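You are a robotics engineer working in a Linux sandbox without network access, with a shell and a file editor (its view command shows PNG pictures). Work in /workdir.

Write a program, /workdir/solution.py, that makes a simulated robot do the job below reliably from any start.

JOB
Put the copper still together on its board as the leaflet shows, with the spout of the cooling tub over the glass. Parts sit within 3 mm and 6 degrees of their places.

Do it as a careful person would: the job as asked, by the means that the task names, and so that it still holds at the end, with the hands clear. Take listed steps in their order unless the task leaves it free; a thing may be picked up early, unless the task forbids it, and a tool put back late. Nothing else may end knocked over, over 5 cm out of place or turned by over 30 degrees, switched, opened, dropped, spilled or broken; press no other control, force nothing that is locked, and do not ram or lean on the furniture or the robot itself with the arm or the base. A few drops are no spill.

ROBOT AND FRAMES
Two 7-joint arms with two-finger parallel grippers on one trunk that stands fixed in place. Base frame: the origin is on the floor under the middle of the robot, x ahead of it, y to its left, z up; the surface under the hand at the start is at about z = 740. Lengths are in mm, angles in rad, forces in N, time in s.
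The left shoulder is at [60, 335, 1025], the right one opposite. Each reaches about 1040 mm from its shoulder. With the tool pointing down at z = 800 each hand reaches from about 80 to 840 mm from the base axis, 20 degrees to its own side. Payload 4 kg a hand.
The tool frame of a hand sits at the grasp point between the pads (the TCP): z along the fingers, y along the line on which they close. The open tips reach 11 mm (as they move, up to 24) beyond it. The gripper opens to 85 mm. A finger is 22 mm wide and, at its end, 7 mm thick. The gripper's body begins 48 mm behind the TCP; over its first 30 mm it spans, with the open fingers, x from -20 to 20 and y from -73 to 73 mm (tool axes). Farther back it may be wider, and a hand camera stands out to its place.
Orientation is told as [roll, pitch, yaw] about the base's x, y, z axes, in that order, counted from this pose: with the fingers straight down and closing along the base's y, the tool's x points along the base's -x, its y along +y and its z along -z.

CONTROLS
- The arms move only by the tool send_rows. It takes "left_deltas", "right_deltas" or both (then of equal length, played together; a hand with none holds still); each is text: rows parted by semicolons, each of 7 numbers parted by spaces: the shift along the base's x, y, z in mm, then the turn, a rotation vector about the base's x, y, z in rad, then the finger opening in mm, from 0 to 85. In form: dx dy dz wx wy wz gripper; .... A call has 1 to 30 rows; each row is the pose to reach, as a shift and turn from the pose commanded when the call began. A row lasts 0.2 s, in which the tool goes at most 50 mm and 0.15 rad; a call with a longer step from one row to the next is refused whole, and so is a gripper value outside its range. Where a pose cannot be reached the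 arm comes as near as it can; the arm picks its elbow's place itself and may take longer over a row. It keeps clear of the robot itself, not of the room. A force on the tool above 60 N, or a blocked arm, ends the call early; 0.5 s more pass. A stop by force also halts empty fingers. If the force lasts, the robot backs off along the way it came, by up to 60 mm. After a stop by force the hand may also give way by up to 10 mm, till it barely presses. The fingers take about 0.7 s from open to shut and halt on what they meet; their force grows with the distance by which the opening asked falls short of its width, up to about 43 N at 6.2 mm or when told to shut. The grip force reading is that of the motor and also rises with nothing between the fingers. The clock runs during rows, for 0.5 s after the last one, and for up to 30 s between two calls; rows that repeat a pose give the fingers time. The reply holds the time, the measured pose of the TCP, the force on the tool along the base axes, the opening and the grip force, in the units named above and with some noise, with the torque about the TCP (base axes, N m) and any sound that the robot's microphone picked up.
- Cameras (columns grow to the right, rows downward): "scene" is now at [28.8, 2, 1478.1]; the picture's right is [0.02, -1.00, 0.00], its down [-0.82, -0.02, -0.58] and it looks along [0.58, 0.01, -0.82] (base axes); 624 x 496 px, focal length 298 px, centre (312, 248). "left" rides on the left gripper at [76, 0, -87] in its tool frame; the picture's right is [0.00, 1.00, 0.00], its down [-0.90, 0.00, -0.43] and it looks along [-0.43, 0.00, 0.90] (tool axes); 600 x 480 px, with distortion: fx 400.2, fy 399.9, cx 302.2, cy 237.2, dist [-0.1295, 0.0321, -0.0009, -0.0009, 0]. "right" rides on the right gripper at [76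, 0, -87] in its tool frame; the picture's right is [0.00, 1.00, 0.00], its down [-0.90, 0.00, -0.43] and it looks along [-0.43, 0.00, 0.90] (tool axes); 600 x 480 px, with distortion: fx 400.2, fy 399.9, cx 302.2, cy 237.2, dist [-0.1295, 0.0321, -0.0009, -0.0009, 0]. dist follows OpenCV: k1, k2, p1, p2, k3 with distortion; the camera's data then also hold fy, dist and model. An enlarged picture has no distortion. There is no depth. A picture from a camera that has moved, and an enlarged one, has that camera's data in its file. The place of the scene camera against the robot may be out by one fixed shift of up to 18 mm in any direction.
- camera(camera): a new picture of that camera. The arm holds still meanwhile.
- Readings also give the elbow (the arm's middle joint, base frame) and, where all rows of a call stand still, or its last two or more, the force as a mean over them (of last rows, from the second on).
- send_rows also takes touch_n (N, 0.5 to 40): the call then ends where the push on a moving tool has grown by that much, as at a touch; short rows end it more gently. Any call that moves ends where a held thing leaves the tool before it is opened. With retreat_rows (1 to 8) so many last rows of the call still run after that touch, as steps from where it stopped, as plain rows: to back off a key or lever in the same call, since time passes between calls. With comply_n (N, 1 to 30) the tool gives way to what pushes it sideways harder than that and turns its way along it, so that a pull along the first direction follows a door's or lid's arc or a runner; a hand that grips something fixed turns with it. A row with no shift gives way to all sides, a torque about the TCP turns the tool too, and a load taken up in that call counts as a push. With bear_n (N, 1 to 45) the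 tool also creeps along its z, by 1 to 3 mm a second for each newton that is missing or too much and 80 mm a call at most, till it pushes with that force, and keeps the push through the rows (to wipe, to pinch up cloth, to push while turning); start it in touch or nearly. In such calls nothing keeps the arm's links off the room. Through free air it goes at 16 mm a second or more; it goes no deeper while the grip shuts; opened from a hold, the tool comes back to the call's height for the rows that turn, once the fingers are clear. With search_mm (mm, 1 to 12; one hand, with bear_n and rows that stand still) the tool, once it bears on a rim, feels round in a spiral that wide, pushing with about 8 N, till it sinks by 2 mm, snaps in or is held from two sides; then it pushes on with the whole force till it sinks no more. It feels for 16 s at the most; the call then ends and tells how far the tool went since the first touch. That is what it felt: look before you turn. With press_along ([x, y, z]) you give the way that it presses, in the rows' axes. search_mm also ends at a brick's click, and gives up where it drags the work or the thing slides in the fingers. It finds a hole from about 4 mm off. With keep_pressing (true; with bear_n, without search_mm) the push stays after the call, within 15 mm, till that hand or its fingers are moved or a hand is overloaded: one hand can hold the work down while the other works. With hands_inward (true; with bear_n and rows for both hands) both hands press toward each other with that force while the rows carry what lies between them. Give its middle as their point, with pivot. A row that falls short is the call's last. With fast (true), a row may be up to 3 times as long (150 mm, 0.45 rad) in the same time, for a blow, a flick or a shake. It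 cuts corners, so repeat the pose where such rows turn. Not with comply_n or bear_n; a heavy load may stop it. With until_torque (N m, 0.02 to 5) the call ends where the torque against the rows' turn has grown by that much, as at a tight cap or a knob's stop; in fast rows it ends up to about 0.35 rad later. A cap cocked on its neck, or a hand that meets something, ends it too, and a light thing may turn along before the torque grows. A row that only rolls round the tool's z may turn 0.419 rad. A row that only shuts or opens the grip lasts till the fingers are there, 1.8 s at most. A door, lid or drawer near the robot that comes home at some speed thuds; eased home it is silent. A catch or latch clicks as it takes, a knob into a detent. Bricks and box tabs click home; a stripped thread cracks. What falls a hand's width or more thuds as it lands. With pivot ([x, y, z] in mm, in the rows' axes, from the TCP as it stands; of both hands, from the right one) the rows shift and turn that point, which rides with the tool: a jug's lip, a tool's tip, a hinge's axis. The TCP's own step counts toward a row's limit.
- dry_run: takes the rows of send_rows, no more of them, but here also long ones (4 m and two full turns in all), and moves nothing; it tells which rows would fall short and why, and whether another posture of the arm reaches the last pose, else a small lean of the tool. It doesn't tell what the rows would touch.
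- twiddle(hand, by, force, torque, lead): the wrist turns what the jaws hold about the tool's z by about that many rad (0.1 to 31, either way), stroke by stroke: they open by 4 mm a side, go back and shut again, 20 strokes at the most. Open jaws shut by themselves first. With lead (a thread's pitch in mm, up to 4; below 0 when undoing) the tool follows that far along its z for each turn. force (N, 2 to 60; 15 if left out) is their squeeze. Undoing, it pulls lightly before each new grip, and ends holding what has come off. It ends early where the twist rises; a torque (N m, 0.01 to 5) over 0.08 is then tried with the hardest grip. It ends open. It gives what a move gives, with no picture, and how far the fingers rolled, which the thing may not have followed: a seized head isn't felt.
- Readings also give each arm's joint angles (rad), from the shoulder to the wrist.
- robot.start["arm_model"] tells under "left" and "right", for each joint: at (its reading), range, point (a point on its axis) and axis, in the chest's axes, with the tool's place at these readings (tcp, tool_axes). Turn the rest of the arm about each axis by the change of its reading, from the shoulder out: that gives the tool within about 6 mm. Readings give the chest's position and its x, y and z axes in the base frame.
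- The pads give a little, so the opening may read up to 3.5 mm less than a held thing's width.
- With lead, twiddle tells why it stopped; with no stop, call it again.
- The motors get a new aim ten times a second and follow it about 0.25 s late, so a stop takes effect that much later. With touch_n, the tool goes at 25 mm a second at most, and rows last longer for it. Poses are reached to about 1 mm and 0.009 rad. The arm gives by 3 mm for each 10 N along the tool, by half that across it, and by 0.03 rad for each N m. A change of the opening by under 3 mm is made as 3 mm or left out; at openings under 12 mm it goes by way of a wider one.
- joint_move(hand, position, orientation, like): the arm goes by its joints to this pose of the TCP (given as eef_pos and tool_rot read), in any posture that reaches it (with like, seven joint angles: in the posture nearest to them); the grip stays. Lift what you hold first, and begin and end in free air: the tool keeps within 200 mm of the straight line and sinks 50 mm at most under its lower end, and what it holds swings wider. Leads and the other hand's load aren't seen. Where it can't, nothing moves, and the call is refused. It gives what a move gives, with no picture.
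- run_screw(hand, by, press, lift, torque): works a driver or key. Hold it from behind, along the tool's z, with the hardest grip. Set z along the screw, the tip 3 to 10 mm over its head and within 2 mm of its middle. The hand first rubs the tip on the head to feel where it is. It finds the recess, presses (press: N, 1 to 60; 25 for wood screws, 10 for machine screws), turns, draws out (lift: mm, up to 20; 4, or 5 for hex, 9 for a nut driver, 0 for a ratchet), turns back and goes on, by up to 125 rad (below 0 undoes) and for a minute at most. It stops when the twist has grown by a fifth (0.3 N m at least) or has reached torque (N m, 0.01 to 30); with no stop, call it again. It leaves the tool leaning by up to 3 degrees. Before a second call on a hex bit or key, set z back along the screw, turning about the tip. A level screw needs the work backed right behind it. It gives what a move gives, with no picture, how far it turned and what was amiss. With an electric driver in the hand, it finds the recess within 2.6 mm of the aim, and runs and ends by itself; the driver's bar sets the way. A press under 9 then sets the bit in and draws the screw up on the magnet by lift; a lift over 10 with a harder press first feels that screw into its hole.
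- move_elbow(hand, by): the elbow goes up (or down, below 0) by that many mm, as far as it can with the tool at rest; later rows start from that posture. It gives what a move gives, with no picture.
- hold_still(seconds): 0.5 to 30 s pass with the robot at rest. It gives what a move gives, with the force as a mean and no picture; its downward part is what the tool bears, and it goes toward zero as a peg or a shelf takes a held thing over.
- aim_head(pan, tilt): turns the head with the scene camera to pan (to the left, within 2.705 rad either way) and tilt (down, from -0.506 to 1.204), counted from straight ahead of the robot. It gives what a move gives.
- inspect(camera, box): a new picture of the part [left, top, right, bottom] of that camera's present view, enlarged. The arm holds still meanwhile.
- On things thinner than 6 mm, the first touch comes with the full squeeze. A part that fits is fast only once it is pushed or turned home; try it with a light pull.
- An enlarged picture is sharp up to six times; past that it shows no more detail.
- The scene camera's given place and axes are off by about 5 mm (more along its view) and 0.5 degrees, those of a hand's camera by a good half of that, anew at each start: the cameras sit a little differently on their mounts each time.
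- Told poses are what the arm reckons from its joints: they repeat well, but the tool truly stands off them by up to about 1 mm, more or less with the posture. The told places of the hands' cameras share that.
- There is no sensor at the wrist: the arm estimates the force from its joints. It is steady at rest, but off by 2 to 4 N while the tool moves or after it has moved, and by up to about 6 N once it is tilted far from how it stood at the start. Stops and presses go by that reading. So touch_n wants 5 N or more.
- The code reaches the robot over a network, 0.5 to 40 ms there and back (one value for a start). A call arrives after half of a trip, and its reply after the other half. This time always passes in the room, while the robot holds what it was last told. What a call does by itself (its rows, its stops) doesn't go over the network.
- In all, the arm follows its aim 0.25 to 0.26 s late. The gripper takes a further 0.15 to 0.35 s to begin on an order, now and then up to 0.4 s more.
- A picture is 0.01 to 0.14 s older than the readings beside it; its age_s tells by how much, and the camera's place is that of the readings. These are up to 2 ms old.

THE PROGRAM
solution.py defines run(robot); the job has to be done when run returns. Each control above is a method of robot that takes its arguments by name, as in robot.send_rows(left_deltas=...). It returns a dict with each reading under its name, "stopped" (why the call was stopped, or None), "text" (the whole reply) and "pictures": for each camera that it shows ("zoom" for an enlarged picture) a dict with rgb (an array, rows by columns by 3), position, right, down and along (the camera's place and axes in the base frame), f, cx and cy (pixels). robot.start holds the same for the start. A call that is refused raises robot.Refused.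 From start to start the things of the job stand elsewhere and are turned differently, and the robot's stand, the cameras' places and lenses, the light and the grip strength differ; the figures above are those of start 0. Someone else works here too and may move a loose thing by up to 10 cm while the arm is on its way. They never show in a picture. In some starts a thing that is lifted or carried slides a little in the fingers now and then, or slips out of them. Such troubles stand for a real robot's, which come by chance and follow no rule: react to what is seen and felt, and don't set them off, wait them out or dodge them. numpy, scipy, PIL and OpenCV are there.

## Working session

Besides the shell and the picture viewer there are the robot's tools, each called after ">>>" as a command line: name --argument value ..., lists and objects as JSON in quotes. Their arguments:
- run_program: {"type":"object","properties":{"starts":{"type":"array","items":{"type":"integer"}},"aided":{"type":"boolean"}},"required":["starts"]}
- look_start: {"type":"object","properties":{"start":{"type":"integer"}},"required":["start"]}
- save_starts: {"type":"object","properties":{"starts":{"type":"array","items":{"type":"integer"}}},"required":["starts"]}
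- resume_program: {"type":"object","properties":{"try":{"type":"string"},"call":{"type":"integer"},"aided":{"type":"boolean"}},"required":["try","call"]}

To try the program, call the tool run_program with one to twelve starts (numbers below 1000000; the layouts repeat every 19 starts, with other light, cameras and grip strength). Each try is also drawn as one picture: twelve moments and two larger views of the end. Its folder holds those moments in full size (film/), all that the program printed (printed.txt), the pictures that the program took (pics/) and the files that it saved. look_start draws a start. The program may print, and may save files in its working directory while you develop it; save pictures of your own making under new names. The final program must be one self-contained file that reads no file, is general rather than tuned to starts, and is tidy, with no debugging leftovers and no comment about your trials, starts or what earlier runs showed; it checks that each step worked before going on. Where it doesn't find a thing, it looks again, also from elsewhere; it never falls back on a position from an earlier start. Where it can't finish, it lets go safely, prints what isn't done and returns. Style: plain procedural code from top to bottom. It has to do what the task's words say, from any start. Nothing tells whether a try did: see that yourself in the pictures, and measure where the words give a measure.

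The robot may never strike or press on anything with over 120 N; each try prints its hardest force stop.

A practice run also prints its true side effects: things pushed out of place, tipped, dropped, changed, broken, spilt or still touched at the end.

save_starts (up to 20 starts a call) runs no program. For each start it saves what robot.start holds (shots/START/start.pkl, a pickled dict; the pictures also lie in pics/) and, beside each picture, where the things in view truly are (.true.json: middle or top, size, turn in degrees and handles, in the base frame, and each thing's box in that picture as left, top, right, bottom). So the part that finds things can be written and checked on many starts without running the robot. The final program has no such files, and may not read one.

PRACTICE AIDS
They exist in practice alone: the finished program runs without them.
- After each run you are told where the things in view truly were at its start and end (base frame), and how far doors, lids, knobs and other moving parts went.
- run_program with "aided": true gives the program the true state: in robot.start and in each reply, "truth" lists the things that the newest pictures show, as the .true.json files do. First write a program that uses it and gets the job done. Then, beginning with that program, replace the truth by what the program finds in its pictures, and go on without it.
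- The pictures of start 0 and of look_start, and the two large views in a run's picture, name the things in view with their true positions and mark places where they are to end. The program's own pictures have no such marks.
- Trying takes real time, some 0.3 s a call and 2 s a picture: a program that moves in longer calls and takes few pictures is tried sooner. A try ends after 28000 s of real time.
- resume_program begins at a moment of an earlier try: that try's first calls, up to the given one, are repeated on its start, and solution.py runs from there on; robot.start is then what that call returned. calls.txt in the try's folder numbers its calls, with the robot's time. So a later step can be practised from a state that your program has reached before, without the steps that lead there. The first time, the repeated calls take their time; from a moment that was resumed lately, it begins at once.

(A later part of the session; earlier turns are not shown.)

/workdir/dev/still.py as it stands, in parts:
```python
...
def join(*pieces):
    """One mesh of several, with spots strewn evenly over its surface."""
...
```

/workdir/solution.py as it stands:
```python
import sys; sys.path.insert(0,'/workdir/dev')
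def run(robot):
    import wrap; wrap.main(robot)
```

```bash
cd /workdir; cat src/c_motion.py
```

```text
# ---------------------------------------------------------------- the arms and the room they have

SIDES = {"left": 1, "right": -1}
DOWN = np.diag([-1.0, 1.0, -1.0])
UPPER_ARM, FOREARM, WRIST = 420.8, 314.3, 309.5
REST_JOINTS = [-0.9, 0.24, 0.3, 1.45, -0.1, 1.48, 0.95]
MAP_CORNER, MAP_SIZE, MAP_CELL = np.array([-200.0, -1200.0]), (800, 1200), 2.0

readings = {}
aims = {}  # the pose that each hand was last sent to
openings = {hand: 85.0 for hand in SIDES}
things = {}  # the pose of everything that stands or lies about
held = {}  # for a hand, the name of what it holds and the pose of that in the tool's frame
missing = {}  # for a lost thing, the point where it was last


class Trouble(Exception):
    """A step did not go as planned and has to be taken up anew."""


class Dropped(Trouble):
    """A part has fallen and may have knocked others."""


class Lost(Trouble):
    """A search of the whole table has not found a part."""


def kind(name):
    return name.rstrip(" 12")


def mesh_of(name):
    return MESHES[kind(name)]


def bodies(*without):
    return [(mesh_of(name), pose) for name, pose in things.items() if name not in without]


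def lose(name):
    missing[name] = place(things.pop(name), mesh_of(name)["middle"])


def tool_poses(positions, turns):
    """Poses of the tool, given by its turns away from pointing straight down."""
    axes = turns.as_matrix() @ DOWN
    poses = np.tile(np.eye(4), axes.shape[:-2] + (1, 1))
    poses[..., :3, :3], poses[..., :3, 3] = axes, positions
    return poses


def hand_poses(positions, angles):
    return tool_poses(positions, Rotation.from_euler("xyz", angles))


def backed(poses, by):
    return poses @ frame((0, 0, -by))


def tool(hand):
    return hand_poses(readings[hand + "_eef_pos"], readings[hand + "_tool_rot"])


def shoulder(hand):
    return np.add(readings["chest position"], (60, 335 * SIDES[hand], 0))


def posture(hand, poses):
    """With the elbow up: elbow, wrist, its span from the shoulder, its bend, its roll, and the forearm's twist."""
    camera, ahead = poses[..., :3, 0], poses[..., :3, 2]
    wrist = poses[..., :3, 3] - WRIST * ahead
    span = norm(wrist - shoulder(hand), axis=-1, keepdims=True)
    way = (wrist - shoulder(hand)) / span
    along = np.clip((UPPER_ARM ** 2 - FOREARM ** 2 + span ** 2) / (2 * span), 0, UPPER_ARM)
    elbow = shoulder(hand) + along * way + np.sqrt(UPPER_ARM ** 2 - along ** 2) * unit(UP - way * way[..., 2:])
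    back, side = unit(elbow - wrist), unit(np.cross(UP, way))
    bend = np.arccos(np.clip(-np.sum(back * ahead, -1), -1, 1))
    roll = np.arctan2(np.sum(np.cross(back, camera) * ahead, -1), -np.sum(back * camera, -1))
    twist = np.arctan2(np.sum(side * ahead, -1), np.sum(np.cross(back, side) * ahead, -1))
    return elbow, wrist, span[..., 0], bend, roll, twist


def strain(hand, poses):
    """A cost that grows toward the limits of the arm and is infinite at them."""
    span, bend, roll, twist = posture(hand, poses)[2:]
    shares = np.array([ramp(span, 670, 725), ramp(span, 330, 255), ramp(bend, 1.7, 2.0), ramp(bend, 0.6, 0.25),
                       ramp(np.abs(roll), 1.6, 2.8), ramp(np.abs(twist), 1.2, 2.3)])
    return np.where(shares.max(0) < 1, 3 * np.sum(shares ** 2, 0), np.inf)


def map_cells(points):
    cells = ((points[..., :2] - MAP_CORNER) / MAP_CELL).astype(np.int32)
    return np.clip(cells[..., 0], 0, MAP_SIZE[0] - 1) * MAP_SIZE[1] + np.clip(cells[..., 1], 0, MAP_SIZE[1] - 1)


def height_maps(margins, *without):
    """For each margin, the height of whatever stands that near to each spot.

    The room beside and behind the table counts as taken, and so does the place around a lost thing.
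    """
    spots = grid(MAP_CORNER, MAP_CORNER + MAP_CELL * np.array(MAP_SIZE), 10 * MAP_CELL)
    beside = ~on_table(spots, -90) & (spots[..., 0] > 150)
    heights = np.where(beside, np.where(spots[..., 0] > table["pose"][0, 3] + 250, 1500, TABLE + 200), TABLE)
    for name in set(missing) - set(without):
        heights[(norm((spots - missing[name])[..., :2], axis=-1) < 200) & ~beside] = TABLE + 115
    heights = np.kron(np.float32(heights), np.ones((10, 10), np.float32))
    for mesh, pose in bodies(*without):
        points = place(pose, np.vstack([mesh["spots"], mesh["points"]]))
        np.maximum.at(heights.reshape(-1), map_cells(points), np.float32(points[:, 2]))
    return [cv2.dilate(heights, cv2.getStructuringElement(cv2.MORPH_ELLIPSE, (2 * int(margin / MAP_CELL) + 1,) * 2))
            for margin in margins]


def hand_points(closed, opened):
    """Points on the hand, in the tool's frame."""
    grip = fingers(round(closed), round(opened))
    return np.vstack([grip["points"], grip["spots"][:700], HAND["points"], HAND["spots"][:400]])


def moving_points(hand):
    """Points on the hand as it is and on what it carries, in the tool's frame."""
    points = hand_points(openings[hand], openings[hand])
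    if hand not in held:
        return points
    mesh, pose = mesh_of(held[hand][0]), held[hand][1]
    return np.vstack([points, place(pose, mesh["spots"][:500]), place(pose, mesh["points"][::5])])


def rises(hand, poses, points, maps):
    """For each height map, by how much each pose would have to rise for the hand and the arm to be clear."""
    if len(poses) > 200:
        return np.hstack([rises(hand, some, points, maps) for some in np.array_split(poses, len(poses) // 100)])
    elbow, wrist = posture(hand, poses)[:2]
    share = np.linspace(0, 1, 14)[:, None]
    links = np.concatenate([wrist[:, None] + share * (elbow - wrist)[:, None],
                            elbow[:, None] + share * (shoulder(hand) - elbow[:, None])], 1)
    side = unit(np.cross(UP, wrist - shoulder(hand)))[:, None]
    belly = [links + side * y - UP * z for y, z in ((-70, 20), (-35, 55), (0, 60), (35, 55), (70, 20))]
    every = np.concatenate([points @ np.swapaxes(poses[:, :3, :3], 1, 2) + poses[:, None, :3, 3], *belly], 1)
    cells = map_cells(every)
    return np.array([(heights.take(cells) - every[..., 2]).max(1) for heights in maps])


def lean_and_yaw(pose):
    """The tool's attitude as a level rotation vector, and the turn about the vertical that comes before it."""
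    lean = unit(np.cross(pose[:3, 2], UP)) * tilt(pose, -UP)
    upright = frame(turn=-lean)[:3, :3] @ pose[:3, :3] @ DOWN
    return lean + np.arctan2(upright[1, 0], upright[0, 0]) * UP


def routes(hand, goal):
    """Ways from the hand's pose to the goal that clear all known things, the lowest first."""
    start, points, maps = aims[hand], moving_points(hand), height_maps((4, 12, 24))
    share = np.linspace(0, 1, 81)[:, None]
    line = start[:3, 3] + share * (goal[:3, 3] - start[:3, 3])
    roll_now = -SIDES[hand] * readings[hand + "_joint angles"][6]
    options = []
    for turns in (0, -1, 1):
        angles = (1 - share) * lean_and_yaw(start) + share * (lean_and_yaw(goal) + turns * TURN * UP)
        plain = tool_poses(line, Rotation.from_rotvec(angles * (1 - UP)) * Rotation.from_rotvec(angles * UP))
        for bulge in (0, -70, -140, -220, 70, 140):
            poses = plain.copy()
            out = (posture(hand, poses)[1] - shoulder(hand))[:, :2]
            far = norm(out, axis=1, keepdims=True)
            ends = far[0] + share * (far[-1] - far[0])
            wanted = np.clip(far + bulge * np.sin(np.pi * share), np.minimum(ends, 360), np.maximum(ends, 640))
            poses[:, :2, 3] += out / far * (wanted - far)
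            rolls = np.unwrap(posture(hand, poses)[4])
            if abs(rolls[-1] + TURN * np.round((roll_now - rolls[0]) / TURN)) > np.pi:
                continue
            rim = poses[:, :2] @ np.array([(90, 0, 0, 1), (-90, 0, 0, 1), (0, 0, -150, 1)]).T
            gone = np.r_[0, np.cumsum(norm(np.diff(rim, axis=0), axis=1).max(1))]
            free = np.minimum(gone, gone[-1] - gone)
            tight, middling, wide = rises(hand, poses, points, maps) + poses[:, 2, 3]
            need = np.where(free < 15, tight + 4, np.where(free < 50, middling + 15, wide + 30))
            need[[0, -1]] = np.maximum((start[2, 3], goal[2, 3]), tight[[0, -1]])
            need = np.minimum(np.maximum.accumulate(need), np.maximum.accumulate(need[::-1])[::-1])
            poses[:, 2, 3] = np.max(need - 1.5 * np.maximum(np.abs(gone - gone[:, None]) - 8, 0), 1)
            span, bend = posture(hand, poses)[2:4]
            if span.max() < 728 and span.min() > 250 and bend.max() < 2.02:
                options.append((poses[:, 2, 3].mean() + 0.15 * abs(bulge) + 200 * ramp(bend.min(), 0.4, 0.1), poses))
    return [poses for _, poses in sorted(options, key=lambda option: option[0])]


def rows_along(start, poses, step):
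    """Poses a row apart that lead from the start through the given ones."""
    poses = np.concatenate([start[None], poses])
    turns = Rotation.from_matrix(poses[:, :3, :3])
    lengths, angles = norm(np.diff(poses[:, :3, 3], axis=0), axis=1), (turns[1:] * turns[:-1].inv()).magnitude()
    effort = np.r_[0, np.cumsum(np.maximum(lengths, 280 * angles) / step + 1e-6)]
    marks = np.linspace(0, effort[-1], int(np.ceil(effort[-1])) + 1)[1:]
    rows = np.tile(np.eye(4), (len(marks), 1, 1))
    rows[:, :3, :3] = Slerp(effort, turns)(marks).as_matrix()
    rows[:, :3, 3] = np.stack([np.interp(marks, effort, poses[:, k, 3]) for k in range(3)], 1)
    return rows


def rows_text(start, rows, opening):
    turns = Rotation.from_matrix(rows[:, :3, :3] @ start[:3, :3].T).as_rotvec()
    for before, turn in zip(turns, turns[1:]):
        if norm(turn - before) > np.pi:
            turn -= TURN * unit(turn)
    numbers = np.c_[rows[:, :3, 3] - start[:3, 3], turns, np.full(len(rows), opening)]
    return ";".join(" ".join("%.4f" % number for number in row) for row in numbers)


def take_in(reply):
    """Keeps the readings, and notices when a part has left the fingers."""
    readings.update(reply)
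    for hand, (name, pose) in list(held.items()):
        if "left the tool" in (reply["stopped"] or "") or readings[hand + "_gripper_width"] < openings[hand] / 2:
            del held[hand]
            aims[hand], openings[hand] = tool(hand), min(openings[hand] + 12, 85)
            missing[name] = place(tool(hand) @ pose, mesh_of(name)["middle"])
            raise Dropped("the %s slipped out of the fingers" % name)


def send(robot, hand, rows, **options):
    """Plays these rows; tells whether the last one was reached."""
    opening = 0.0 if hand in held else openings[hand]
    take_in(robot.send_rows(**{hand + "_deltas": rows_text(aims[hand], rows, opening)}, **options))
    reached = not readings["stopped"] and np.less(gap(tool(hand), rows[-1]), (5, 0.05)).all()
    aims[hand] = between(rows[-1], tool(hand), 0.15) if reached else tool(hand)
    return reached


def pause(robot):
    take_in(robot.hold_still(seconds=0.5))


def follow(robot, hand, poses, step, **options):
    """Moves through the poses; tells whether the last one was reached."""
    rows = rows_along(aims[hand], np.reshape(poses, (-1, 4, 4)), step)
    return all(send(robot, hand, some, **options) for some in np.array_split(rows, np.ceil(len(rows) / 21)))


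def rise(robot, hand, by, step=10):
    return follow(robot, hand, raised(aims[hand], by), step)


def set_fingers(robot, hand, opening):
    openings[hand] = opening
    send(robot, hand, aims[hand][None])
    pause(robot)


def cross_to(robot, hand, goal):
    """Takes the hand straight up, across over all things and down to the goal; tells whether there was a way."""
    if np.less(gap(aims[hand], goal), (0.5, 0.005)).all():
        return True
    for poses in routes(hand, goal)[:3]:
        rows = rows_along(aims[hand], np.concatenate([poses, goal[None]]), 38)
        rows = rows[np.unique(np.linspace(0, len(rows) - 1, 30).round().astype(int))]
        if "every row is in reach" in robot.dry_run(**{hand + "_deltas": rows_text(aims[hand], rows, 40)})["text"]:
            for leg in (poses[0], poses, goal):
                if leg is poses or gap(aims[hand], leg)[0] > 1:
                    if not follow(robot, hand, leg, 26 if hand in held else 38):
                        raise Trouble("the %s hand was stopped on its way" % hand)
            return True
    return False


def ease(robot, hand):
    """Moves a hand that may stand at the limits of its arm a short and free way back into their middle."""
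    start = aims[hand]
    upright = hand_poses(start[:3, 3], lean_and_yaw(start) * UP)
    ends = np.array([frame(shift) @ between(start, upright, share / max(tilt(start, -UP), 0.3))
                     for shift in shifts_within(50, 25, np.eye(3)) for share in (0, 0.15, 0.3)])
    points, maps = moving_points(hand), height_maps([2])
    allowed = max(rises(hand, start[None], points, maps).item() + 0.5, -3)
    costs = strain(hand, ends) + norm(ends[:, :3, 3] - start[:3, 3] - 30 * UP, axis=1) / 50
    for k in np.argsort(costs)[:np.isfinite(costs).sum()]:
        if rises(hand, rows_along(start, ends[k][None], 8), points, maps).max() < allowed:
            follow(robot, hand, ends[k], 5, touch_n=12)
            return


def unwind(robot, hand, height):
    """Brings an arm that is wound up into its easy posture, with the hand at this height."""
    if np.abs(np.subtract(readings[hand + "_joint angles"], REST_JOINTS)).max() > 1.4:
        rise(robot, hand, height - aims[hand][2, 3], 26)
        take_in(robot.joint_move(hand=hand, position=readings[hand + "_eef_pos"],
                                 orientation=readings[hand + "_tool_rot"], like=REST_JOINTS))
        aims[hand] = tool(hand)


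def travel(robot, hand, goal):
    """Takes the hand to the goal, if need be by way of an easy pose in front of its shoulder."""
    if cross_to(robot, hand, goal):
        return
    easy = hand_poses((420, 300 * SIDES[hand], TABLE + 200), (0, 0, np.pi))
    easy = raised(easy, max(rises(hand, easy[None], moving_points(hand), height_maps([30])).item() + 40, 0))
    for _ in range(3):
        if cross_to(robot, hand, easy):
            unwind(robot, hand, TABLE + 430)
            break
        ease(robot, hand)
    if not cross_to(robot, hand, goal):
        raise Trouble("the %s hand has no way there" % hand)


def rest_pose(hand):
    return hand_poses((230, 700 * SIDES[hand], TABLE + 355), (0, 0, 3.4 * SIDES[hand]))


def parked(hand):
    return gap(tool(hand), rest_pose(hand))[0] < 10


def park(robot, but=None):
    for hand in SIDES:
        if hand != but and not parked(hand):
            travel(robot, hand, rest_pose(hand))
            unwind(robot, hand, rest_pose(hand)[2, 3])
```

>>> run_program --starts '[86,81,70]' --aided true

```text
start 86: the program ran to its end; ended at 787 s after 596 calls; force stops 0; side effects: none; picture: runs/027_start86/film.png
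truly, at the start (base frame, mm): still board middle [448.0, 133.0, 753.0], turned -88.0 degrees; spirit burner middle [418.0, 588.0, 758.0], turned -101.0 degrees; iron tripod middle [350.0, 384.0, 767.0], turned -156.0 degrees; iron tripod middle [412.0, -185.0, 767.0], turned 152.0 degrees; copper boiler middle [551.0, 566.0, 783.0], turned -141.0 degrees; brass sieve middle [375.0, 506.0, 759.0], turned -124.0 degrees; onion head middle [595.0, 308.0, 777.0], turned 112.0 degrees; tasting glass middle [513.0, -344.0, 762.0], turned -61.0 degrees; cooling tub middle [571.0, -162.0, 781.0], turned 96.0 degrees; copper coil middle [630.0, 52.0, 792.0], turned -175.0 degrees; swan neck middle [307.0, 127.0, 799.0], turned -97.0 degrees; dial thermometer middle [291.0, -239.0, 754.0], turned -105.0 degrees; leaflet middle [799.0, 421.0, 873.0], turned -87.0 degrees; thermometer rest middle [330.0, -60.0, 749.0], turned -90.0 degrees; pipe rest middle [307.0, 127.0, 768.0], turned -97.0 degrees; cider bottle middle [880.0, -320.0, 890.0], turned -133.0 degrees
truly, at the end (base frame, mm): still board middle [448.0, 133.0, 753.0], turned -88.0 degrees; iron tripod middle [443.0, 231.0, 785.0], turned 122.0 degrees; iron tripod middle [448.0, 75.0, 785.0], turned -148.0 degrees; copper boiler middle [446.0, 228.0, 847.0], turned 176.0 degrees; onion head middle [445.0, 229.0, 917.0], turned 102.0 degrees; tasting glass middle [454.0, 0.0, 780.0], turned -14.0 degrees; cooling tub middle [451.0, 64.0, 845.0], turned -88.0 degrees; copper coil middle [450.0, 78.0, 868.0], turned -88.0 degrees; swan neck middle [448.0, 154.0, 957.0], turned -88.0 degrees; dial thermometer middle [446.0, 202.0, 1009.0], turned -88.0 degrees
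VERDICT ok burn 1.6/0 trip 0.2/0 trip 1.6/0 boil 1.4/0 siev 1.1/0 head 1.2/0 gla

start 81: the program ran to its end; ended at 633 s after 527 calls; force stops 0; side effects: none; picture: runs/027_start81/film.png
truly, at the start (base frame, mm): still board middle [472.0, 80.0, 753.0], turned -89.0 degrees; spirit burner middle [329.0, 342.0, 758.0], turned 4.0 degrees; iron tripod middle [297.0, 508.0, 767.0], turned -148.0 degrees; iron tripod middle [422.0, -235.0, 767.0], turned -127.0 degrees; copper boiler middle [603.0, 409.0, 783.0], turned 173.0 degrees; brass sieve middle [350.0, 267.0, 759.0], turned -121.0 degrees; onion head middle [619.0, 188.0, 777.0], turned -54.0 degrees; tasting glass middle [303.0, -184.0, 762.0], turned 153.0 degrees; cooling tub middle [627.0, -328.0, 781.0], turned -147.0 degrees; copper coil middle [620.0, -146.0, 792.0], turned -60.0 degrees; swan neck middle [314.0, 79.0, 799.0], turned -97.0 degrees; dial thermometer middle [590.0, 47.0, 754.0], turned -78.0 degrees; thermometer rest middle [330.0, -60.0, 749.0], turned -90.0 degrees; pipe rest middle [314.0, 79.0, 768.0], turned -97.0 degrees; leaflet middle [826.0, 339.0, 873.0], turned -96.0 degrees
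truly, at the end (base frame, mm): still board middle [472.0, 80.0, 753.0], turned -89.0 degrees; iron tripod middle [468.0, 178.0, 785.0], turned 122.0 degrees; iron tripod middle [471.0, 22.0, 785.0], turned -149.0 degrees; copper boiler middle [470.0, 175.0, 847.0], turned 145.0 degrees; brass sieve middle [470.0, 175.0, 892.0], turned -134.0 degrees; onion head middle [469.0, 174.0, 917.0], turned -72.0 degrees; tasting glass middle [476.0, -54.0, 780.0], turned 170.0 degrees; cooling tub middle [474.0, 11.0, 845.0], turned -89.0 degrees; copper coil middle [474.0, 24.0, 868.0], turned -89.0 degrees; swan neck middle [472.0, 99.0, 957.0], turned -88.0 degrees; dial thermometer middle [470.0, 148.0, 1009.0], turned -89.0 degrees
VERDICT ok burn 1.0/0 trip 0.4/1 trip 1.6/0 boil 0.6/0 siev 1.1/0 head 1.7/0 gla

start 70: the program ran to its end; ended at 719 s after 580 calls; force stops 0; side effects: none; picture: runs/027_start70/film.png
truly, at the start (base frame, mm): still board middle [404.0, 39.0, 753.0], turned -88.0 degrees; spirit burner middle [433.0, 401.0, 758.0], turned -36.0 degrees; iron tripod middle [304.0, 344.0, 767.0], turned 2.0 degrees; iron tripod middle [320.0, -241.0, 767.0], turned -167.0 degrees; copper boiler middle [461.0, 571.0, 783.0], turned -37.0 degrees; brass sieve middle [249.0, 213.0, 759.0], turned 161.0 degrees; onion head middle [585.0, 158.0, 777.0], turned -146.0 degrees; tasting glass middle [353.0, -371.0, 762.0], turned 43.0 degrees; cooling tub middle [542.0, -292.0, 781.0], turned 71.0 degrees; copper coil middle [582.0, -114.0, 792.0], turned 142.0 degrees; swan neck middle [277.0, 67.0, 799.0], turned -87.0 degrees; dial thermometer middle [242.0, -111.0, 754.0], turned -101.0 degrees; thermometer rest middle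 [280.0, -110.0, 749.0], turned -90.0 degrees; pipe rest middle [277.0, 67.0, 768.0], turned -87.0 degrees
truly, at the end (base frame, mm): still board middle [404.0, 39.0, 753.0], turned -88.0 degrees; spirit burner middle [402.0, 134.0, 776.0], turned -68.0 degrees; iron tripod middle [405.0, 134.0, 785.0], turned 2.0 degrees; iron tripod middle [403.0, -18.0, 785.0], turned -148.0 degrees; copper boiler middle [401.0, 133.0, 847.0], turned -93.0 degrees; onion head middle [401.0, 133.0, 917.0], turned -131.0 degrees; tasting glass middle [408.0, -93.0, 780.0], turned 121.0 degrees; cooling tub middle [407.0, -30.0, 845.0], turned -86.0 degrees; copper coil middle [405.0, -17.0, 868.0], turned -88.0 degrees; swan neck middle [403.0, 58.0, 957.0], turned -88.0 degrees; dial thermometer middle [401.0, 107.0, 1009.0], turned -89.0 degrees
VERDICT ok burn 1.3/0 trip 0.7/0 trip 0.2/0 boil 1.1/0 siev 1.4/0 head 1.1/0 gla
```

```bash
cd /workdir; rm -f dev/mode.py; for s in 86 81 70; do grep VERDICT runs/027_start$s/log.txt | cut -c1-250; grep -v VERDICT runs/027_start$s/printed.txt | cut -c1-150 | tail -5; done; cp dev/still.py old/still7.py; cp dev/still.py solution.py
```

```text
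VERDICT ok burn 1.6/0 trip 0.2/0 trip 1.6/0 boil 1.4/0 siev 1.1/0 head 1.2/0 glas 1.4/0 tub 1.0/0 coil 0.7/0 neck 1.9/0 ther 0.9/0 rss 439 t 786
VERDICT ok burn 1.0/0 trip 0.4/1 trip 1.6/0 boil 0.6/0 siev 1.1/0 head 1.7/0 glas 2.0/0 tub 1.1/0 coil 1.6/0 neck 1.8/1 ther 1.5/0 rss 360 t 632
VERDICT ok burn 1.3/0 trip 0.7/0 trip 0.2/0 boil 1.1/0 siev 1.4/0 head 1.1/0 glas 1.1/0 tub 0.8/2 coil 1.6/0 neck 1.7/0 ther 1.4/1 rss 351 t 719
```

>>> run_program --starts '[89,90,91,92,93,94]'

```text
start 89: the program ran to its end; ended at 605 s after 489 calls; force stops 0; side effects: none; picture: runs/028_start89/film.png
truly, at the start (base frame, mm): still board middle [404.0, 39.0, 753.0], turned -88.0 degrees; spirit burner middle [433.0, 401.0, 758.0], turned -36.0 degrees; iron tripod middle [304.0, 344.0, 767.0], turned 2.0 degrees; iron tripod middle [320.0, -241.0, 767.0], turned -167.0 degrees; copper boiler middle [461.0, 571.0, 783.0], turned -37.0 degrees; brass sieve middle [249.0, 213.0, 759.0], turned 161.0 degrees; onion head middle [585.0, 158.0, 777.0], turned -146.0 degrees; tasting glass middle [353.0, -371.0, 762.0], turned 43.0 degrees; cooling tub middle [542.0, -292.0, 781.0], turned 71.0 degrees; copper coil middle [582.0, -114.0, 792.0], turned 142.0 degrees; swan neck middle [277.0, 67.0, 799.0], turned -87.0 degrees; dial thermometer middle [242.0, -111.0, 754.0], turned -101.0 degrees; pipe rest middle [277.0, 67.0, 768.0], turned -87.0 degrees; thermometer rest middle [280.0, -110.0, 749.0], turned -90.0 degrees; cider bottle middle [830.0, -370.0, 890.0], turned -133.0 degrees
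truly, at the end (base frame, mm): still board middle [404.0, 39.0, 753.0], turned -88.0 degrees; spirit burner middle [400.0, 134.0, 776.0], turned -78.0 degrees; iron tripod middle [405.0, 134.0, 785.0], turned 2.0 degrees; iron tripod middle [403.0, -18.0, 785.0], turned -148.0 degrees; copper boiler middle [400.0, 134.0, 847.0], turned -111.0 degrees; onion head middle [401.0, 133.0, 917.0], turned -131.0 degrees; tasting glass middle [408.0, -94.0, 780.0], turned 120.0 degrees; cooling tub middle [407.0, -29.0, 845.0], turned -87.0 degrees; copper coil middle [406.0, -16.0, 868.0], turned -89.0 degrees; swan neck middle [404.0, 59.0, 957.0], turned -88.0 degrees; dial thermometer middle [402.0, 108.0, 1009.0], turned -88.0 degrees
The still is put together.

start 90: the program ran to its end; ended at 623 s after 493 calls; force stops 0; side effects: none; picture: runs/028_start90/film.png
truly, at the start (base frame, mm): still board middle [430.0, -65.0, 753.0], turned 91.0 degrees; spirit burner middle [569.0, 95.0, 758.0], turned -64.0 degrees; iron tripod middle [344.0, 216.0, 767.0], turned -105.0 degrees; iron tripod middle [311.0, -412.0, 767.0], turned 136.0 degrees; copper boiler middle [444.0, 376.0, 783.0], turned -89.0 degrees; brass sieve middle [230.0, 163.0, 759.0], turned 14.0 degrees; onion head middle [489.0, 188.0, 777.0], turned -71.0 degrees; tasting glass middle [513.0, -325.0, 762.0], turned 77.0 degrees; cooling tub middle [351.0, -606.0, 781.0], turned 78.0 degrees; copper coil middle [642.0, -237.0, 792.0], turned 117.0 degrees; swan neck middle [269.0, -52.0, 799.0], turned -82.0 degrees; dial thermometer middle [242.0, -193.0, 754.0], turned -104.0 degrees; pipe rest middle [269.0, -52.0, 768.0], turned -82.0 degrees; thermometer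 rest middle [280.0, -260.0, 749.0], turned -90.0 degrees
truly, at the end (base frame, mm): still board middle [430.0, -65.0, 753.0], turned 91.0 degrees; spirit burner middle [433.0, -160.0, 776.0], turned -78.0 degrees; iron tripod middle [429.0, -14.0, 785.0], turned -89.0 degrees; iron tripod middle [435.0, -156.0, 785.0], turned 61.0 degrees; copper boiler middle [432.0, -160.0, 847.0], turned -147.0 degrees; brass sieve middle [433.0, -160.0, 892.0], turned -30.0 degrees; onion head middle [432.0, -160.0, 917.0], turned -114.0 degrees; tasting glass middle [427.0, 68.0, 780.0], turned 123.0 degrees; cooling tub middle [429.0, 4.0, 845.0], turned 92.0 degrees; copper coil middle [428.0, -10.0, 868.0], turned 93.0 degrees; swan neck middle [430.0, -84.0, 957.0], turned 92.0 degrees; dial thermometer middle [431.0, -134.0, 1009.0], turned 93.0 degrees
The still is put together.

start 91: the program ran to its end; ended at 620 s after 497 calls; force stops 0; side effects: none; picture: runs/028_start91/film.png
truly, at the start (base frame, mm): still board middle [548.0, 24.0, 753.0], turned -172.0 degrees; spirit burner middle [497.0, 599.0, 758.0], turned -37.0 degrees; iron tripod middle [413.0, 381.0, 767.0], turned 108.0 degrees; iron tripod middle [333.0, -229.0, 767.0], turned 43.0 degrees; copper boiler middle [604.0, 465.0, 783.0], turned -89.0 degrees; brass sieve middle [324.0, 254.0, 759.0], turned -101.0 degrees; onion head middle [619.0, 300.0, 777.0], turned 129.0 degrees; tasting glass middle [448.0, -286.0, 762.0], turned 72.0 degrees; cooling tub middle [620.0, -369.0, 781.0], turned 72.0 degrees; copper coil middle [644.0, -144.0, 792.0], turned 155.0 degrees; swan neck middle [291.0, 83.0, 799.0], turned -90.0 degrees; dial thermometer middle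 [543.0, 187.0, 754.0], turned -100.0 degrees; pipe rest middle [291.0, 83.0, 768.0], turned -90.0 degrees; thermometer rest middle [330.0, -60.0, 749.0], turned -90.0 degrees; cider bottle middle [880.0, -320.0, 890.0], turned -133.0 degrees; cider bottle middle [850.0, -430.0, 890.0], turned -129.0 degrees
truly, at the end (base frame, mm): still board middle [548.0, 24.0, 753.0], turned -172.0 degrees; iron tripod middle [645.0, 40.0, 785.0], turned 39.0 degrees; iron tripod middle [492.0, 19.0, 785.0], turned 129.0 degrees; copper boiler middle [642.0, 38.0, 847.0], turned -126.0 degrees; brass sieve middle [642.0, 38.0, 892.0], turned -137.0 degrees; onion head middle [642.0, 38.0, 917.0], turned 110.0 degrees; tasting glass middle [417.0, 5.0, 780.0], turned 112.0 degrees; cooling tub middle [481.0, 14.0, 845.0], turned -171.0 degrees; copper coil middle [494.0, 16.0, 868.0], turned -171.0 degrees; swan neck middle [569.0, 27.0, 957.0], turned -171.0 degrees; dial thermometer middle [618.0, 34.0, 1009.0], turned -170.0 degrees
Trying again: the glass is not where it was
The still is put together.

start 92: the program ran to its end; ended at 616 s after 488 calls; force stops 0; side effects: none; picture: runs/028_start92/film.png
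truly, at the start (base frame, mm): still board middle [456.0, -124.0, 753.0], turned -94.0 degrees; spirit burner middle [348.0, 283.0, 758.0], turned -10.0 degrees; iron tripod middle [319.0, 169.0, 767.0], turned 128.0 degrees; iron tripod middle [387.0, -426.0, 767.0], turned -116.0 degrees; copper boiler middle [546.0, 343.0, 783.0], turned -27.0 degrees; brass sieve middle [490.0, 133.0, 759.0], turned -165.0 degrees; onion head middle [622.0, -150.0, 777.0], turned -145.0 degrees; tasting glass middle [583.0, -546.0, 762.0], turned -117.0 degrees; cooling tub middle [577.0, -440.0, 781.0], turned -175.0 degrees; copper coil middle [625.0, -282.0, 792.0], turned 4.0 degrees; swan neck middle [259.0, -38.0, 799.0], turned -84.0 degrees; dial thermometer middle [269.0, -341.0, 754.0], turned -51.0 degrees; pipe rest middle [259.0, -38.0, 768.0], turned -84.0 degrees; cider bottle middle [800.0, -630.0, 890.0], turned -129.0 degrees; thermometer rest middle [280.0, -260.0, 749.0], turned -90.0 degrees; cider bottle middle [830.0, -520.0, 890.0], turned -133.0 degrees
truly, at the end (base frame, mm): still board middle [456.0, -124.0, 753.0], turned -94.0 degrees; spirit burner middle [463.0, -30.0, 776.0], turned -43.0 degrees; iron tripod middle [461.0, -26.0, 785.0], turned 116.0 degrees; iron tripod middle [454.0, -182.0, 785.0], turned -34.0 degrees; copper boiler middle [463.0, -30.0, 847.0], turned -76.0 degrees; brass sieve middle [462.0, -31.0, 892.0], turned 176.0 degrees; onion head middle [463.0, -30.0, 917.0], turned -120.0 degrees; tasting glass middle [446.0, -256.0, 780.0], turned -77.0 degrees; cooling tub middle [450.0, -194.0, 845.0], turned -95.0 degrees; copper coil middle [452.0, -179.0, 868.0], turned -94.0 degrees; swan neck middle [457.0,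 -105.0, 957.0], turned -94.0 degrees; dial thermometer middle [460.0, -57.0, 1009.0], turned -94.0 degrees
The still is put together.

start 93: the program ran to its end; ended at 600 s after 483 calls; force stops 0; side effects: none; picture: runs/028_start93/film.png
truly, at the start (base frame, mm): still board middle [427.0, 153.0, 753.0], turned -88.0 degrees; spirit burner middle [312.0, 292.0, 758.0], turned -167.0 degrees; iron tripod middle [345.0, 401.0, 767.0], turned -179.0 degrees; iron tripod middle [343.0, -164.0, 767.0], turned 0.0 degrees; copper boiler middle [345.0, 557.0, 783.0], turned 167.0 degrees; brass sieve middle [474.0, 376.0, 759.0], turned -62.0 degrees; onion head middle [602.0, 194.0, 777.0], turned -89.0 degrees; tasting glass middle [352.0, -303.0, 762.0], turned -169.0 degrees; cooling tub middle [583.0, -261.0, 781.0], turned 119.0 degrees; copper coil middle [613.0, 81.0, 792.0], turned -168.0 degrees; swan neck middle [283.0, 150.0, 799.0], turned -88.0 degrees; dial thermometer middle [340.0, -63.0, 754.0], turned -88.0 degrees; thermometer rest middle [280.0, -10.0, 749.0], turned -90.0 degrees; pipe rest middle [283.0, 150.0, 768.0], turned -88.0 degrees; leaflet middle [660.0, 515.0, 873.0], turned -86.0 degrees
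truly, at the end (base frame, mm): still board middle [427.0, 153.0, 753.0], turned -88.0 degrees; spirit burner middle [424.0, 248.0, 776.0], turned -136.0 degrees; iron tripod middle [422.0, 251.0, 785.0], turned 121.0 degrees; iron tripod middle [432.0, 96.0, 785.0], turned -29.0 degrees; copper boiler middle [424.0, 247.0, 847.0], turned 109.0 degrees; brass sieve middle [424.0, 247.0, 892.0], turned -77.0 degrees; onion head middle [424.0, 247.0, 917.0], turned -87.0 degrees; tasting glass middle [430.0, 20.0, 780.0], turned -108.0 degrees; cooling tub middle [429.0, 84.0, 845.0], turned -88.0 degrees; copper coil middle [427.0, 97.0, 868.0], turned -87.0 degrees; swan neck middle [426.0, 172.0, 957.0], turned -89.0 degrees; dial thermometer middle [425.0, 221.0, 1009.0], turned -89.0 degrees
The still is put together.

start 94: the program ran to its end; ended at 618 s after 485 calls; force stops 0; side effects: none; picture: runs/028_start94/film.png
truly, at the start (base frame, mm): still board middle [506.0, -36.0, 753.0], turned -90.0 degrees; spirit burner middle [659.0, -62.0, 758.0], turned -94.0 degrees; iron tripod middle [517.0, 226.0, 767.0], turned 157.0 degrees; iron tripod middle [452.0, -441.0, 767.0], turned -3.0 degrees; copper boiler middle [590.0, 437.0, 783.0], turned -68.0 degrees; brass sieve middle [413.0, 368.0, 759.0], turned 66.0 degrees; onion head middle [660.0, 164.0, 777.0], turned 35.0 degrees; tasting glass middle [348.0, -409.0, 762.0], turned -96.0 degrees; cooling tub middle [602.0, -484.0, 781.0], turned 52.0 degrees; copper coil middle [660.0, -286.0, 792.0], turned -73.0 degrees; swan neck middle [382.0, 54.0, 799.0], turned -92.0 degrees; dial thermometer middle [546.0, -283.0, 754.0], turned 8.0 degrees; pipe rest middle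 [382.0, 54.0, 768.0], turned -92.0 degrees; thermometer rest middle [380.0, -210.0, 749.0], turned -90.0 degrees
truly, at the end (base frame, mm): still board middle [506.0, -36.0, 753.0], turned -90.0 degrees; spirit burner middle [506.0, 58.0, 776.0], turned -80.0 degrees; iron tripod middle [503.0, 62.0, 785.0], turned 120.0 degrees; iron tripod middle [507.0, -88.0, 785.0], turned 90.0 degrees; copper boiler middle [506.0, 58.0, 847.0], turned -115.0 degrees; onion head middle [506.0, 58.0, 917.0], turned 21.0 degrees; tasting glass middle [507.0, -170.0, 780.0], turned -157.0 degrees; cooling tub middle [508.0, -106.0, 845.0], turned -89.0 degrees; copper coil middle [506.0, -92.0, 868.0], turned -89.0 degrees; swan neck middle [507.0, -17.0, 957.0], turned -90.0 degrees; dial thermometer middle [507.0, 33.0, 1009.0], turned -90.0 degrees
The still is put together.
```

```bash
cd /workdir; ls runs/028_start89 runs/028_start89/film; cmp solution.py dev/still.py && echo same; cat > dev/judge.py <<'E'
"""Judges the rounded 'truly, at the end' lines (stdin: 'N: text' per line)."""
import sys,re,numpy as np
SEAT={'spirit burner':(-95,776,None),'copper boiler':(-95,847,None),'brass sieve':(-95,892,None),'onion head':(-95,917,None),'tasting glass':(133,780,None),
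'cooling tub':(55,845,13.5),'copper coil':(55,868,0),'swan neck':(-20,957,0),'dial thermometer':(-69,1009,0),'iron tripod':(None,785,3.6)}
for line in sys.stdin:
    if not line.strip(): continue
    tag,text=line.split(':',1)
    it=[(n.strip(),np.array([float(x) for x in p.split(',')]),float(t)) for n,p,t in re.findall(r'([a-z ]+) middle \[([^\]]*)\], turned (-?[\d.]+)',text)]
    b=[i for i in it if i[0]=='still board'][0]; a=np.radians(b[2]); ex=np.array([np.cos(a),np.sin(a)]); out=[]; worst=0
    for n,p,t in it:
        if n not in SEAT: continue
        x,z,off=SEAT[n]; c=p[:2]-(off or 0)*np.array([np.cos(np.radians(t)),np.sin(np.radians(t))])
        if x is None:
            x=-95 if (c-b[1][:2])@ex<0 else 55; d=(t-b[2]-(90 if x<0 else 60)+60)%120-60
        else: d=(t-b[2]+180)%360-180 if off is not None else 0
        e=np.hypot(np.linalg.norm(c-b[1][:2]-x*ex),p[2]-z); worst=max(worst,e)
        out.append('%s %.1f/%.0f'%(n.split()[-1][:4],e,d))
    print(tag,'worst %.1f'%worst,'|',' '.join(out))
E
python dev/judge.py <<'E'
89: still board middle [404.0, 39.0, 753.0], turned -88.0 degrees; spirit burner middle [400.0, 134.0, 776.0], turned -78.0 degrees; iron tripod middle [405.0, 134.0, 785.0], turned 2.0 degrees; iron tripod middle [403.0, -18.0, 785.0], turned -148.0 degrees; copper boiler middle [400.0, 134.0, 847.0], turned -111.0 degrees; onion head middle [401.0, 133.0, 917.0], turned -131.0 degrees; tasting glass middle [408.0, -94.0, 780.0], turned 120.0 degrees; cooling tub middle [407.0, -29.0, 845.0], turned -87.0 degrees; copper coil middle [406.0, -16.0, 868.0], turned -89.0 degrees; swan neck middle [404.0, 59.0, 957.0], turned -88.0 degrees; dial thermometer middle [402.0, 108.0, 1009.0], turned -88.0 degrees
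90: still board middle [430.0, -65.0, 753.0], turned 91.0 degrees; spirit burner middle [433.0, -160.0, 776.0], turned -78.0 degrees; iron tripod middle [429.0, -14.0, 785.0], turned -89.0 degrees; iron tripod middle [435.0, -156.0, 785.0], turned 61.0 degrees; copper boiler middle [432.0, -160.0, 847.0], turned -147.0 degrees; brass sieve middle [433.0, -160.0, 892.0], turned -30.0 degrees; onion head middle [432.0, -160.0, 917.0], turned -114.0 degrees; tasting glass middle [427.0, 68.0, 780.0], turned 123.0 degrees; cooling tub middle [429.0, 4.0, 845.0], turned 92.0 degrees; copper coil middle [428.0, -10.0, 868.0], turned 93.0 degrees; swan neck middle [430.0, -84.0, 957.0], turned 92.0 degrees; dial thermometer middle [431.0, -134.0, 1009.0], turned 93.0 degrees
91: still board middle [548.0, 24.0, 753.0], turned -172.0 degrees; iron tripod middle [645.0, 40.0, 785.0], turned 39.0 degrees; iron tripod middle [492.0, 19.0, 785.0], turned 129.0 degrees; copper boiler middle [642.0, 38.0, 847.0], turned -126.0 degrees; brass sieve middle [642.0, 38.0, 892.0], turned -137.0 degrees; onion head middle [642.0, 38.0, 917.0], turned 110.0 degrees; tasting glass middle [417.0, 5.0, 780.0], turned 112.0 degrees; cooling tub middle [481.0, 14.0, 845.0], turned -171.0 degrees; copper coil middle [494.0, 16.0, 868.0], turned -171.0 degrees; swan neck middle [569.0, 27.0, 957.0], turned -171.0 degrees; dial thermometer middle [618.0, 34.0, 1009.0], turned -170.0 degrees
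92: still board middle [456.0, -124.0, 753.0], turned -94.0 degrees; spirit burner middle [463.0, -30.0, 776.0], turned -43.0 degrees; iron tripod middle [461.0, -26.0, 785.0], turned 116.0 degrees; iron tripod middle [454.0, -182.0, 785.0], turned -34.0 degrees; copper boiler middle [463.0, -30.0, 847.0], turned -76.0 degrees; brass sieve middle [462.0, -31.0, 892.0], turned 176.0 degrees; onion head middle [463.0, -30.0, 917.0], turned -120.0 degrees; tasting glass middle [446.0, -256.0, 780.0], turned -77.0 degrees; cooling tub middle [450.0, -194.0, 845.0], turned -95.0 degrees; copper coil middle [452.0, -179.0, 868.0], turned -94.0 degrees; swan neck middle [457.0, -105.0, 957.0], turned -94.0 degrees; dial thermometer middle [460.0, -57.0, 1009.0], turned -94.0 degrees
93: still board middle [427.0, 153.0, 753.0], turned -88.0 degrees; spirit burner middle [424.0, 248.0, 776.0], turned -136.0 degrees; iron tripod middle [422.0, 251.0, 785.0], turned 121.0 degrees; iron tripod middle [432.0, 96.0, 785.0], turned -29.0 degrees; copper boiler middle [424.0, 247.0, 847.0], turned 109.0 degrees; brass sieve middle [424.0, 247.0, 892.0], turned -77.0 degrees; onion head middle [424.0, 247.0, 917.0], turned -87.0 degrees; tasting glass middle [430.0, 20.0, 780.0], turned -108.0 degrees; cooling tub middle [429.0, 84.0, 845.0], turned -88.0 degrees; copper coil middle [427.0, 97.0, 868.0], turned -87.0 degrees; swan neck middle [426.0, 172.0, 957.0], turned -89.0 degrees; dial thermometer middle [425.0, 221.0, 1009.0], turned -89.0 degrees
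94: still board middle [506.0, -36.0, 753.0], turned -90.0 degrees; spirit burner middle [506.0, 58.0, 776.0], turned -80.0 degrees; iron tripod middle [503.0, 62.0, 785.0], turned 120.0 degrees; iron tripod middle [507.0, -88.0, 785.0], turned 90.0 degrees; copper boiler middle [506.0, 58.0, 847.0], turned -115.0 degrees; onion head middle [506.0, 58.0, 917.0], turned 21.0 degrees; tasting glass middle [507.0, -170.0, 780.0], turned -157.0 degrees; cooling tub middle [508.0, -106.0, 845.0], turned -89.0 degrees; copper coil middle [506.0, -92.0, 868.0], turned -89.0 degrees; swan neck middle [507.0, -17.0, 957.0], turned -90.0 degrees; dial thermometer middle [507.0, 33.0, 1009.0], turned -90.0 degrees
E
```

```text
runs/028_start89:
calls.txt
film
film.png
pics
printed.txt
solution.py

runs/028_start89/film:
00_0s.png
01_33s.png
02_61s.png
03_96s.png
04_122s.png
05_151s.png
06_188s.png
07_239s.png
08_295s.png
09_415s.png
10_519s.png
11_605s.png
same
89 worst 1.0 | burn 0.7/0 trip 0.7/0 trip 0.2/0 boil 0.7/0 head 1.0/0 glas 0.6/0 tub 0.6/1 coil 0.1/-1 neck 0.7/0 ther 0.4/0
90 worst 1.8 | burn 1.3/0 trip 0.4/0 trip 1.8/0 boil 0.3/0 siev 1.3/0 head 0.3/0 glas 0.7/0 tub 0.7/1 coil 1.0/2 neck 1.1/1 ther 0.2/2
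91 worst 1.7 | trip 0.5/1 trip 0.7/1 boil 0.8/0 siev 0.8/0 head 0.8/0 glas 0.9/0 tub 0.8/1 coil 0.6/1 neck 1.2/1 ther 1.7/2
92 worst 2.0 | burn 0.9/0 trip 0.0/0 trip 1.6/0 boil 0.9/0 siev 1.9/0 head 0.9/0 glas 1.0/0 tub 2.0/-1 coil 0.2/0 neck 1.0/0 ther 2.0/0
93 worst 2.2 | burn 0.3/0 trip 0.2/-1 trip 0.3/-1 boil 1.0/0 siev 1.0/0 head 1.0/0 glas 1.6/0 tub 0.7/0 coil 2.2/1 neck 1.0/-1 ther 1.0/-1
94 worst 2.3 | burn 1.0/0 trip 1.2/0 trip 1.2/0 boil 1.0/0 head 1.0/0 glas 1.4/0 tub 2.3/1 coil 1.0/1 neck 1.4/0 ther 1.0/0
```

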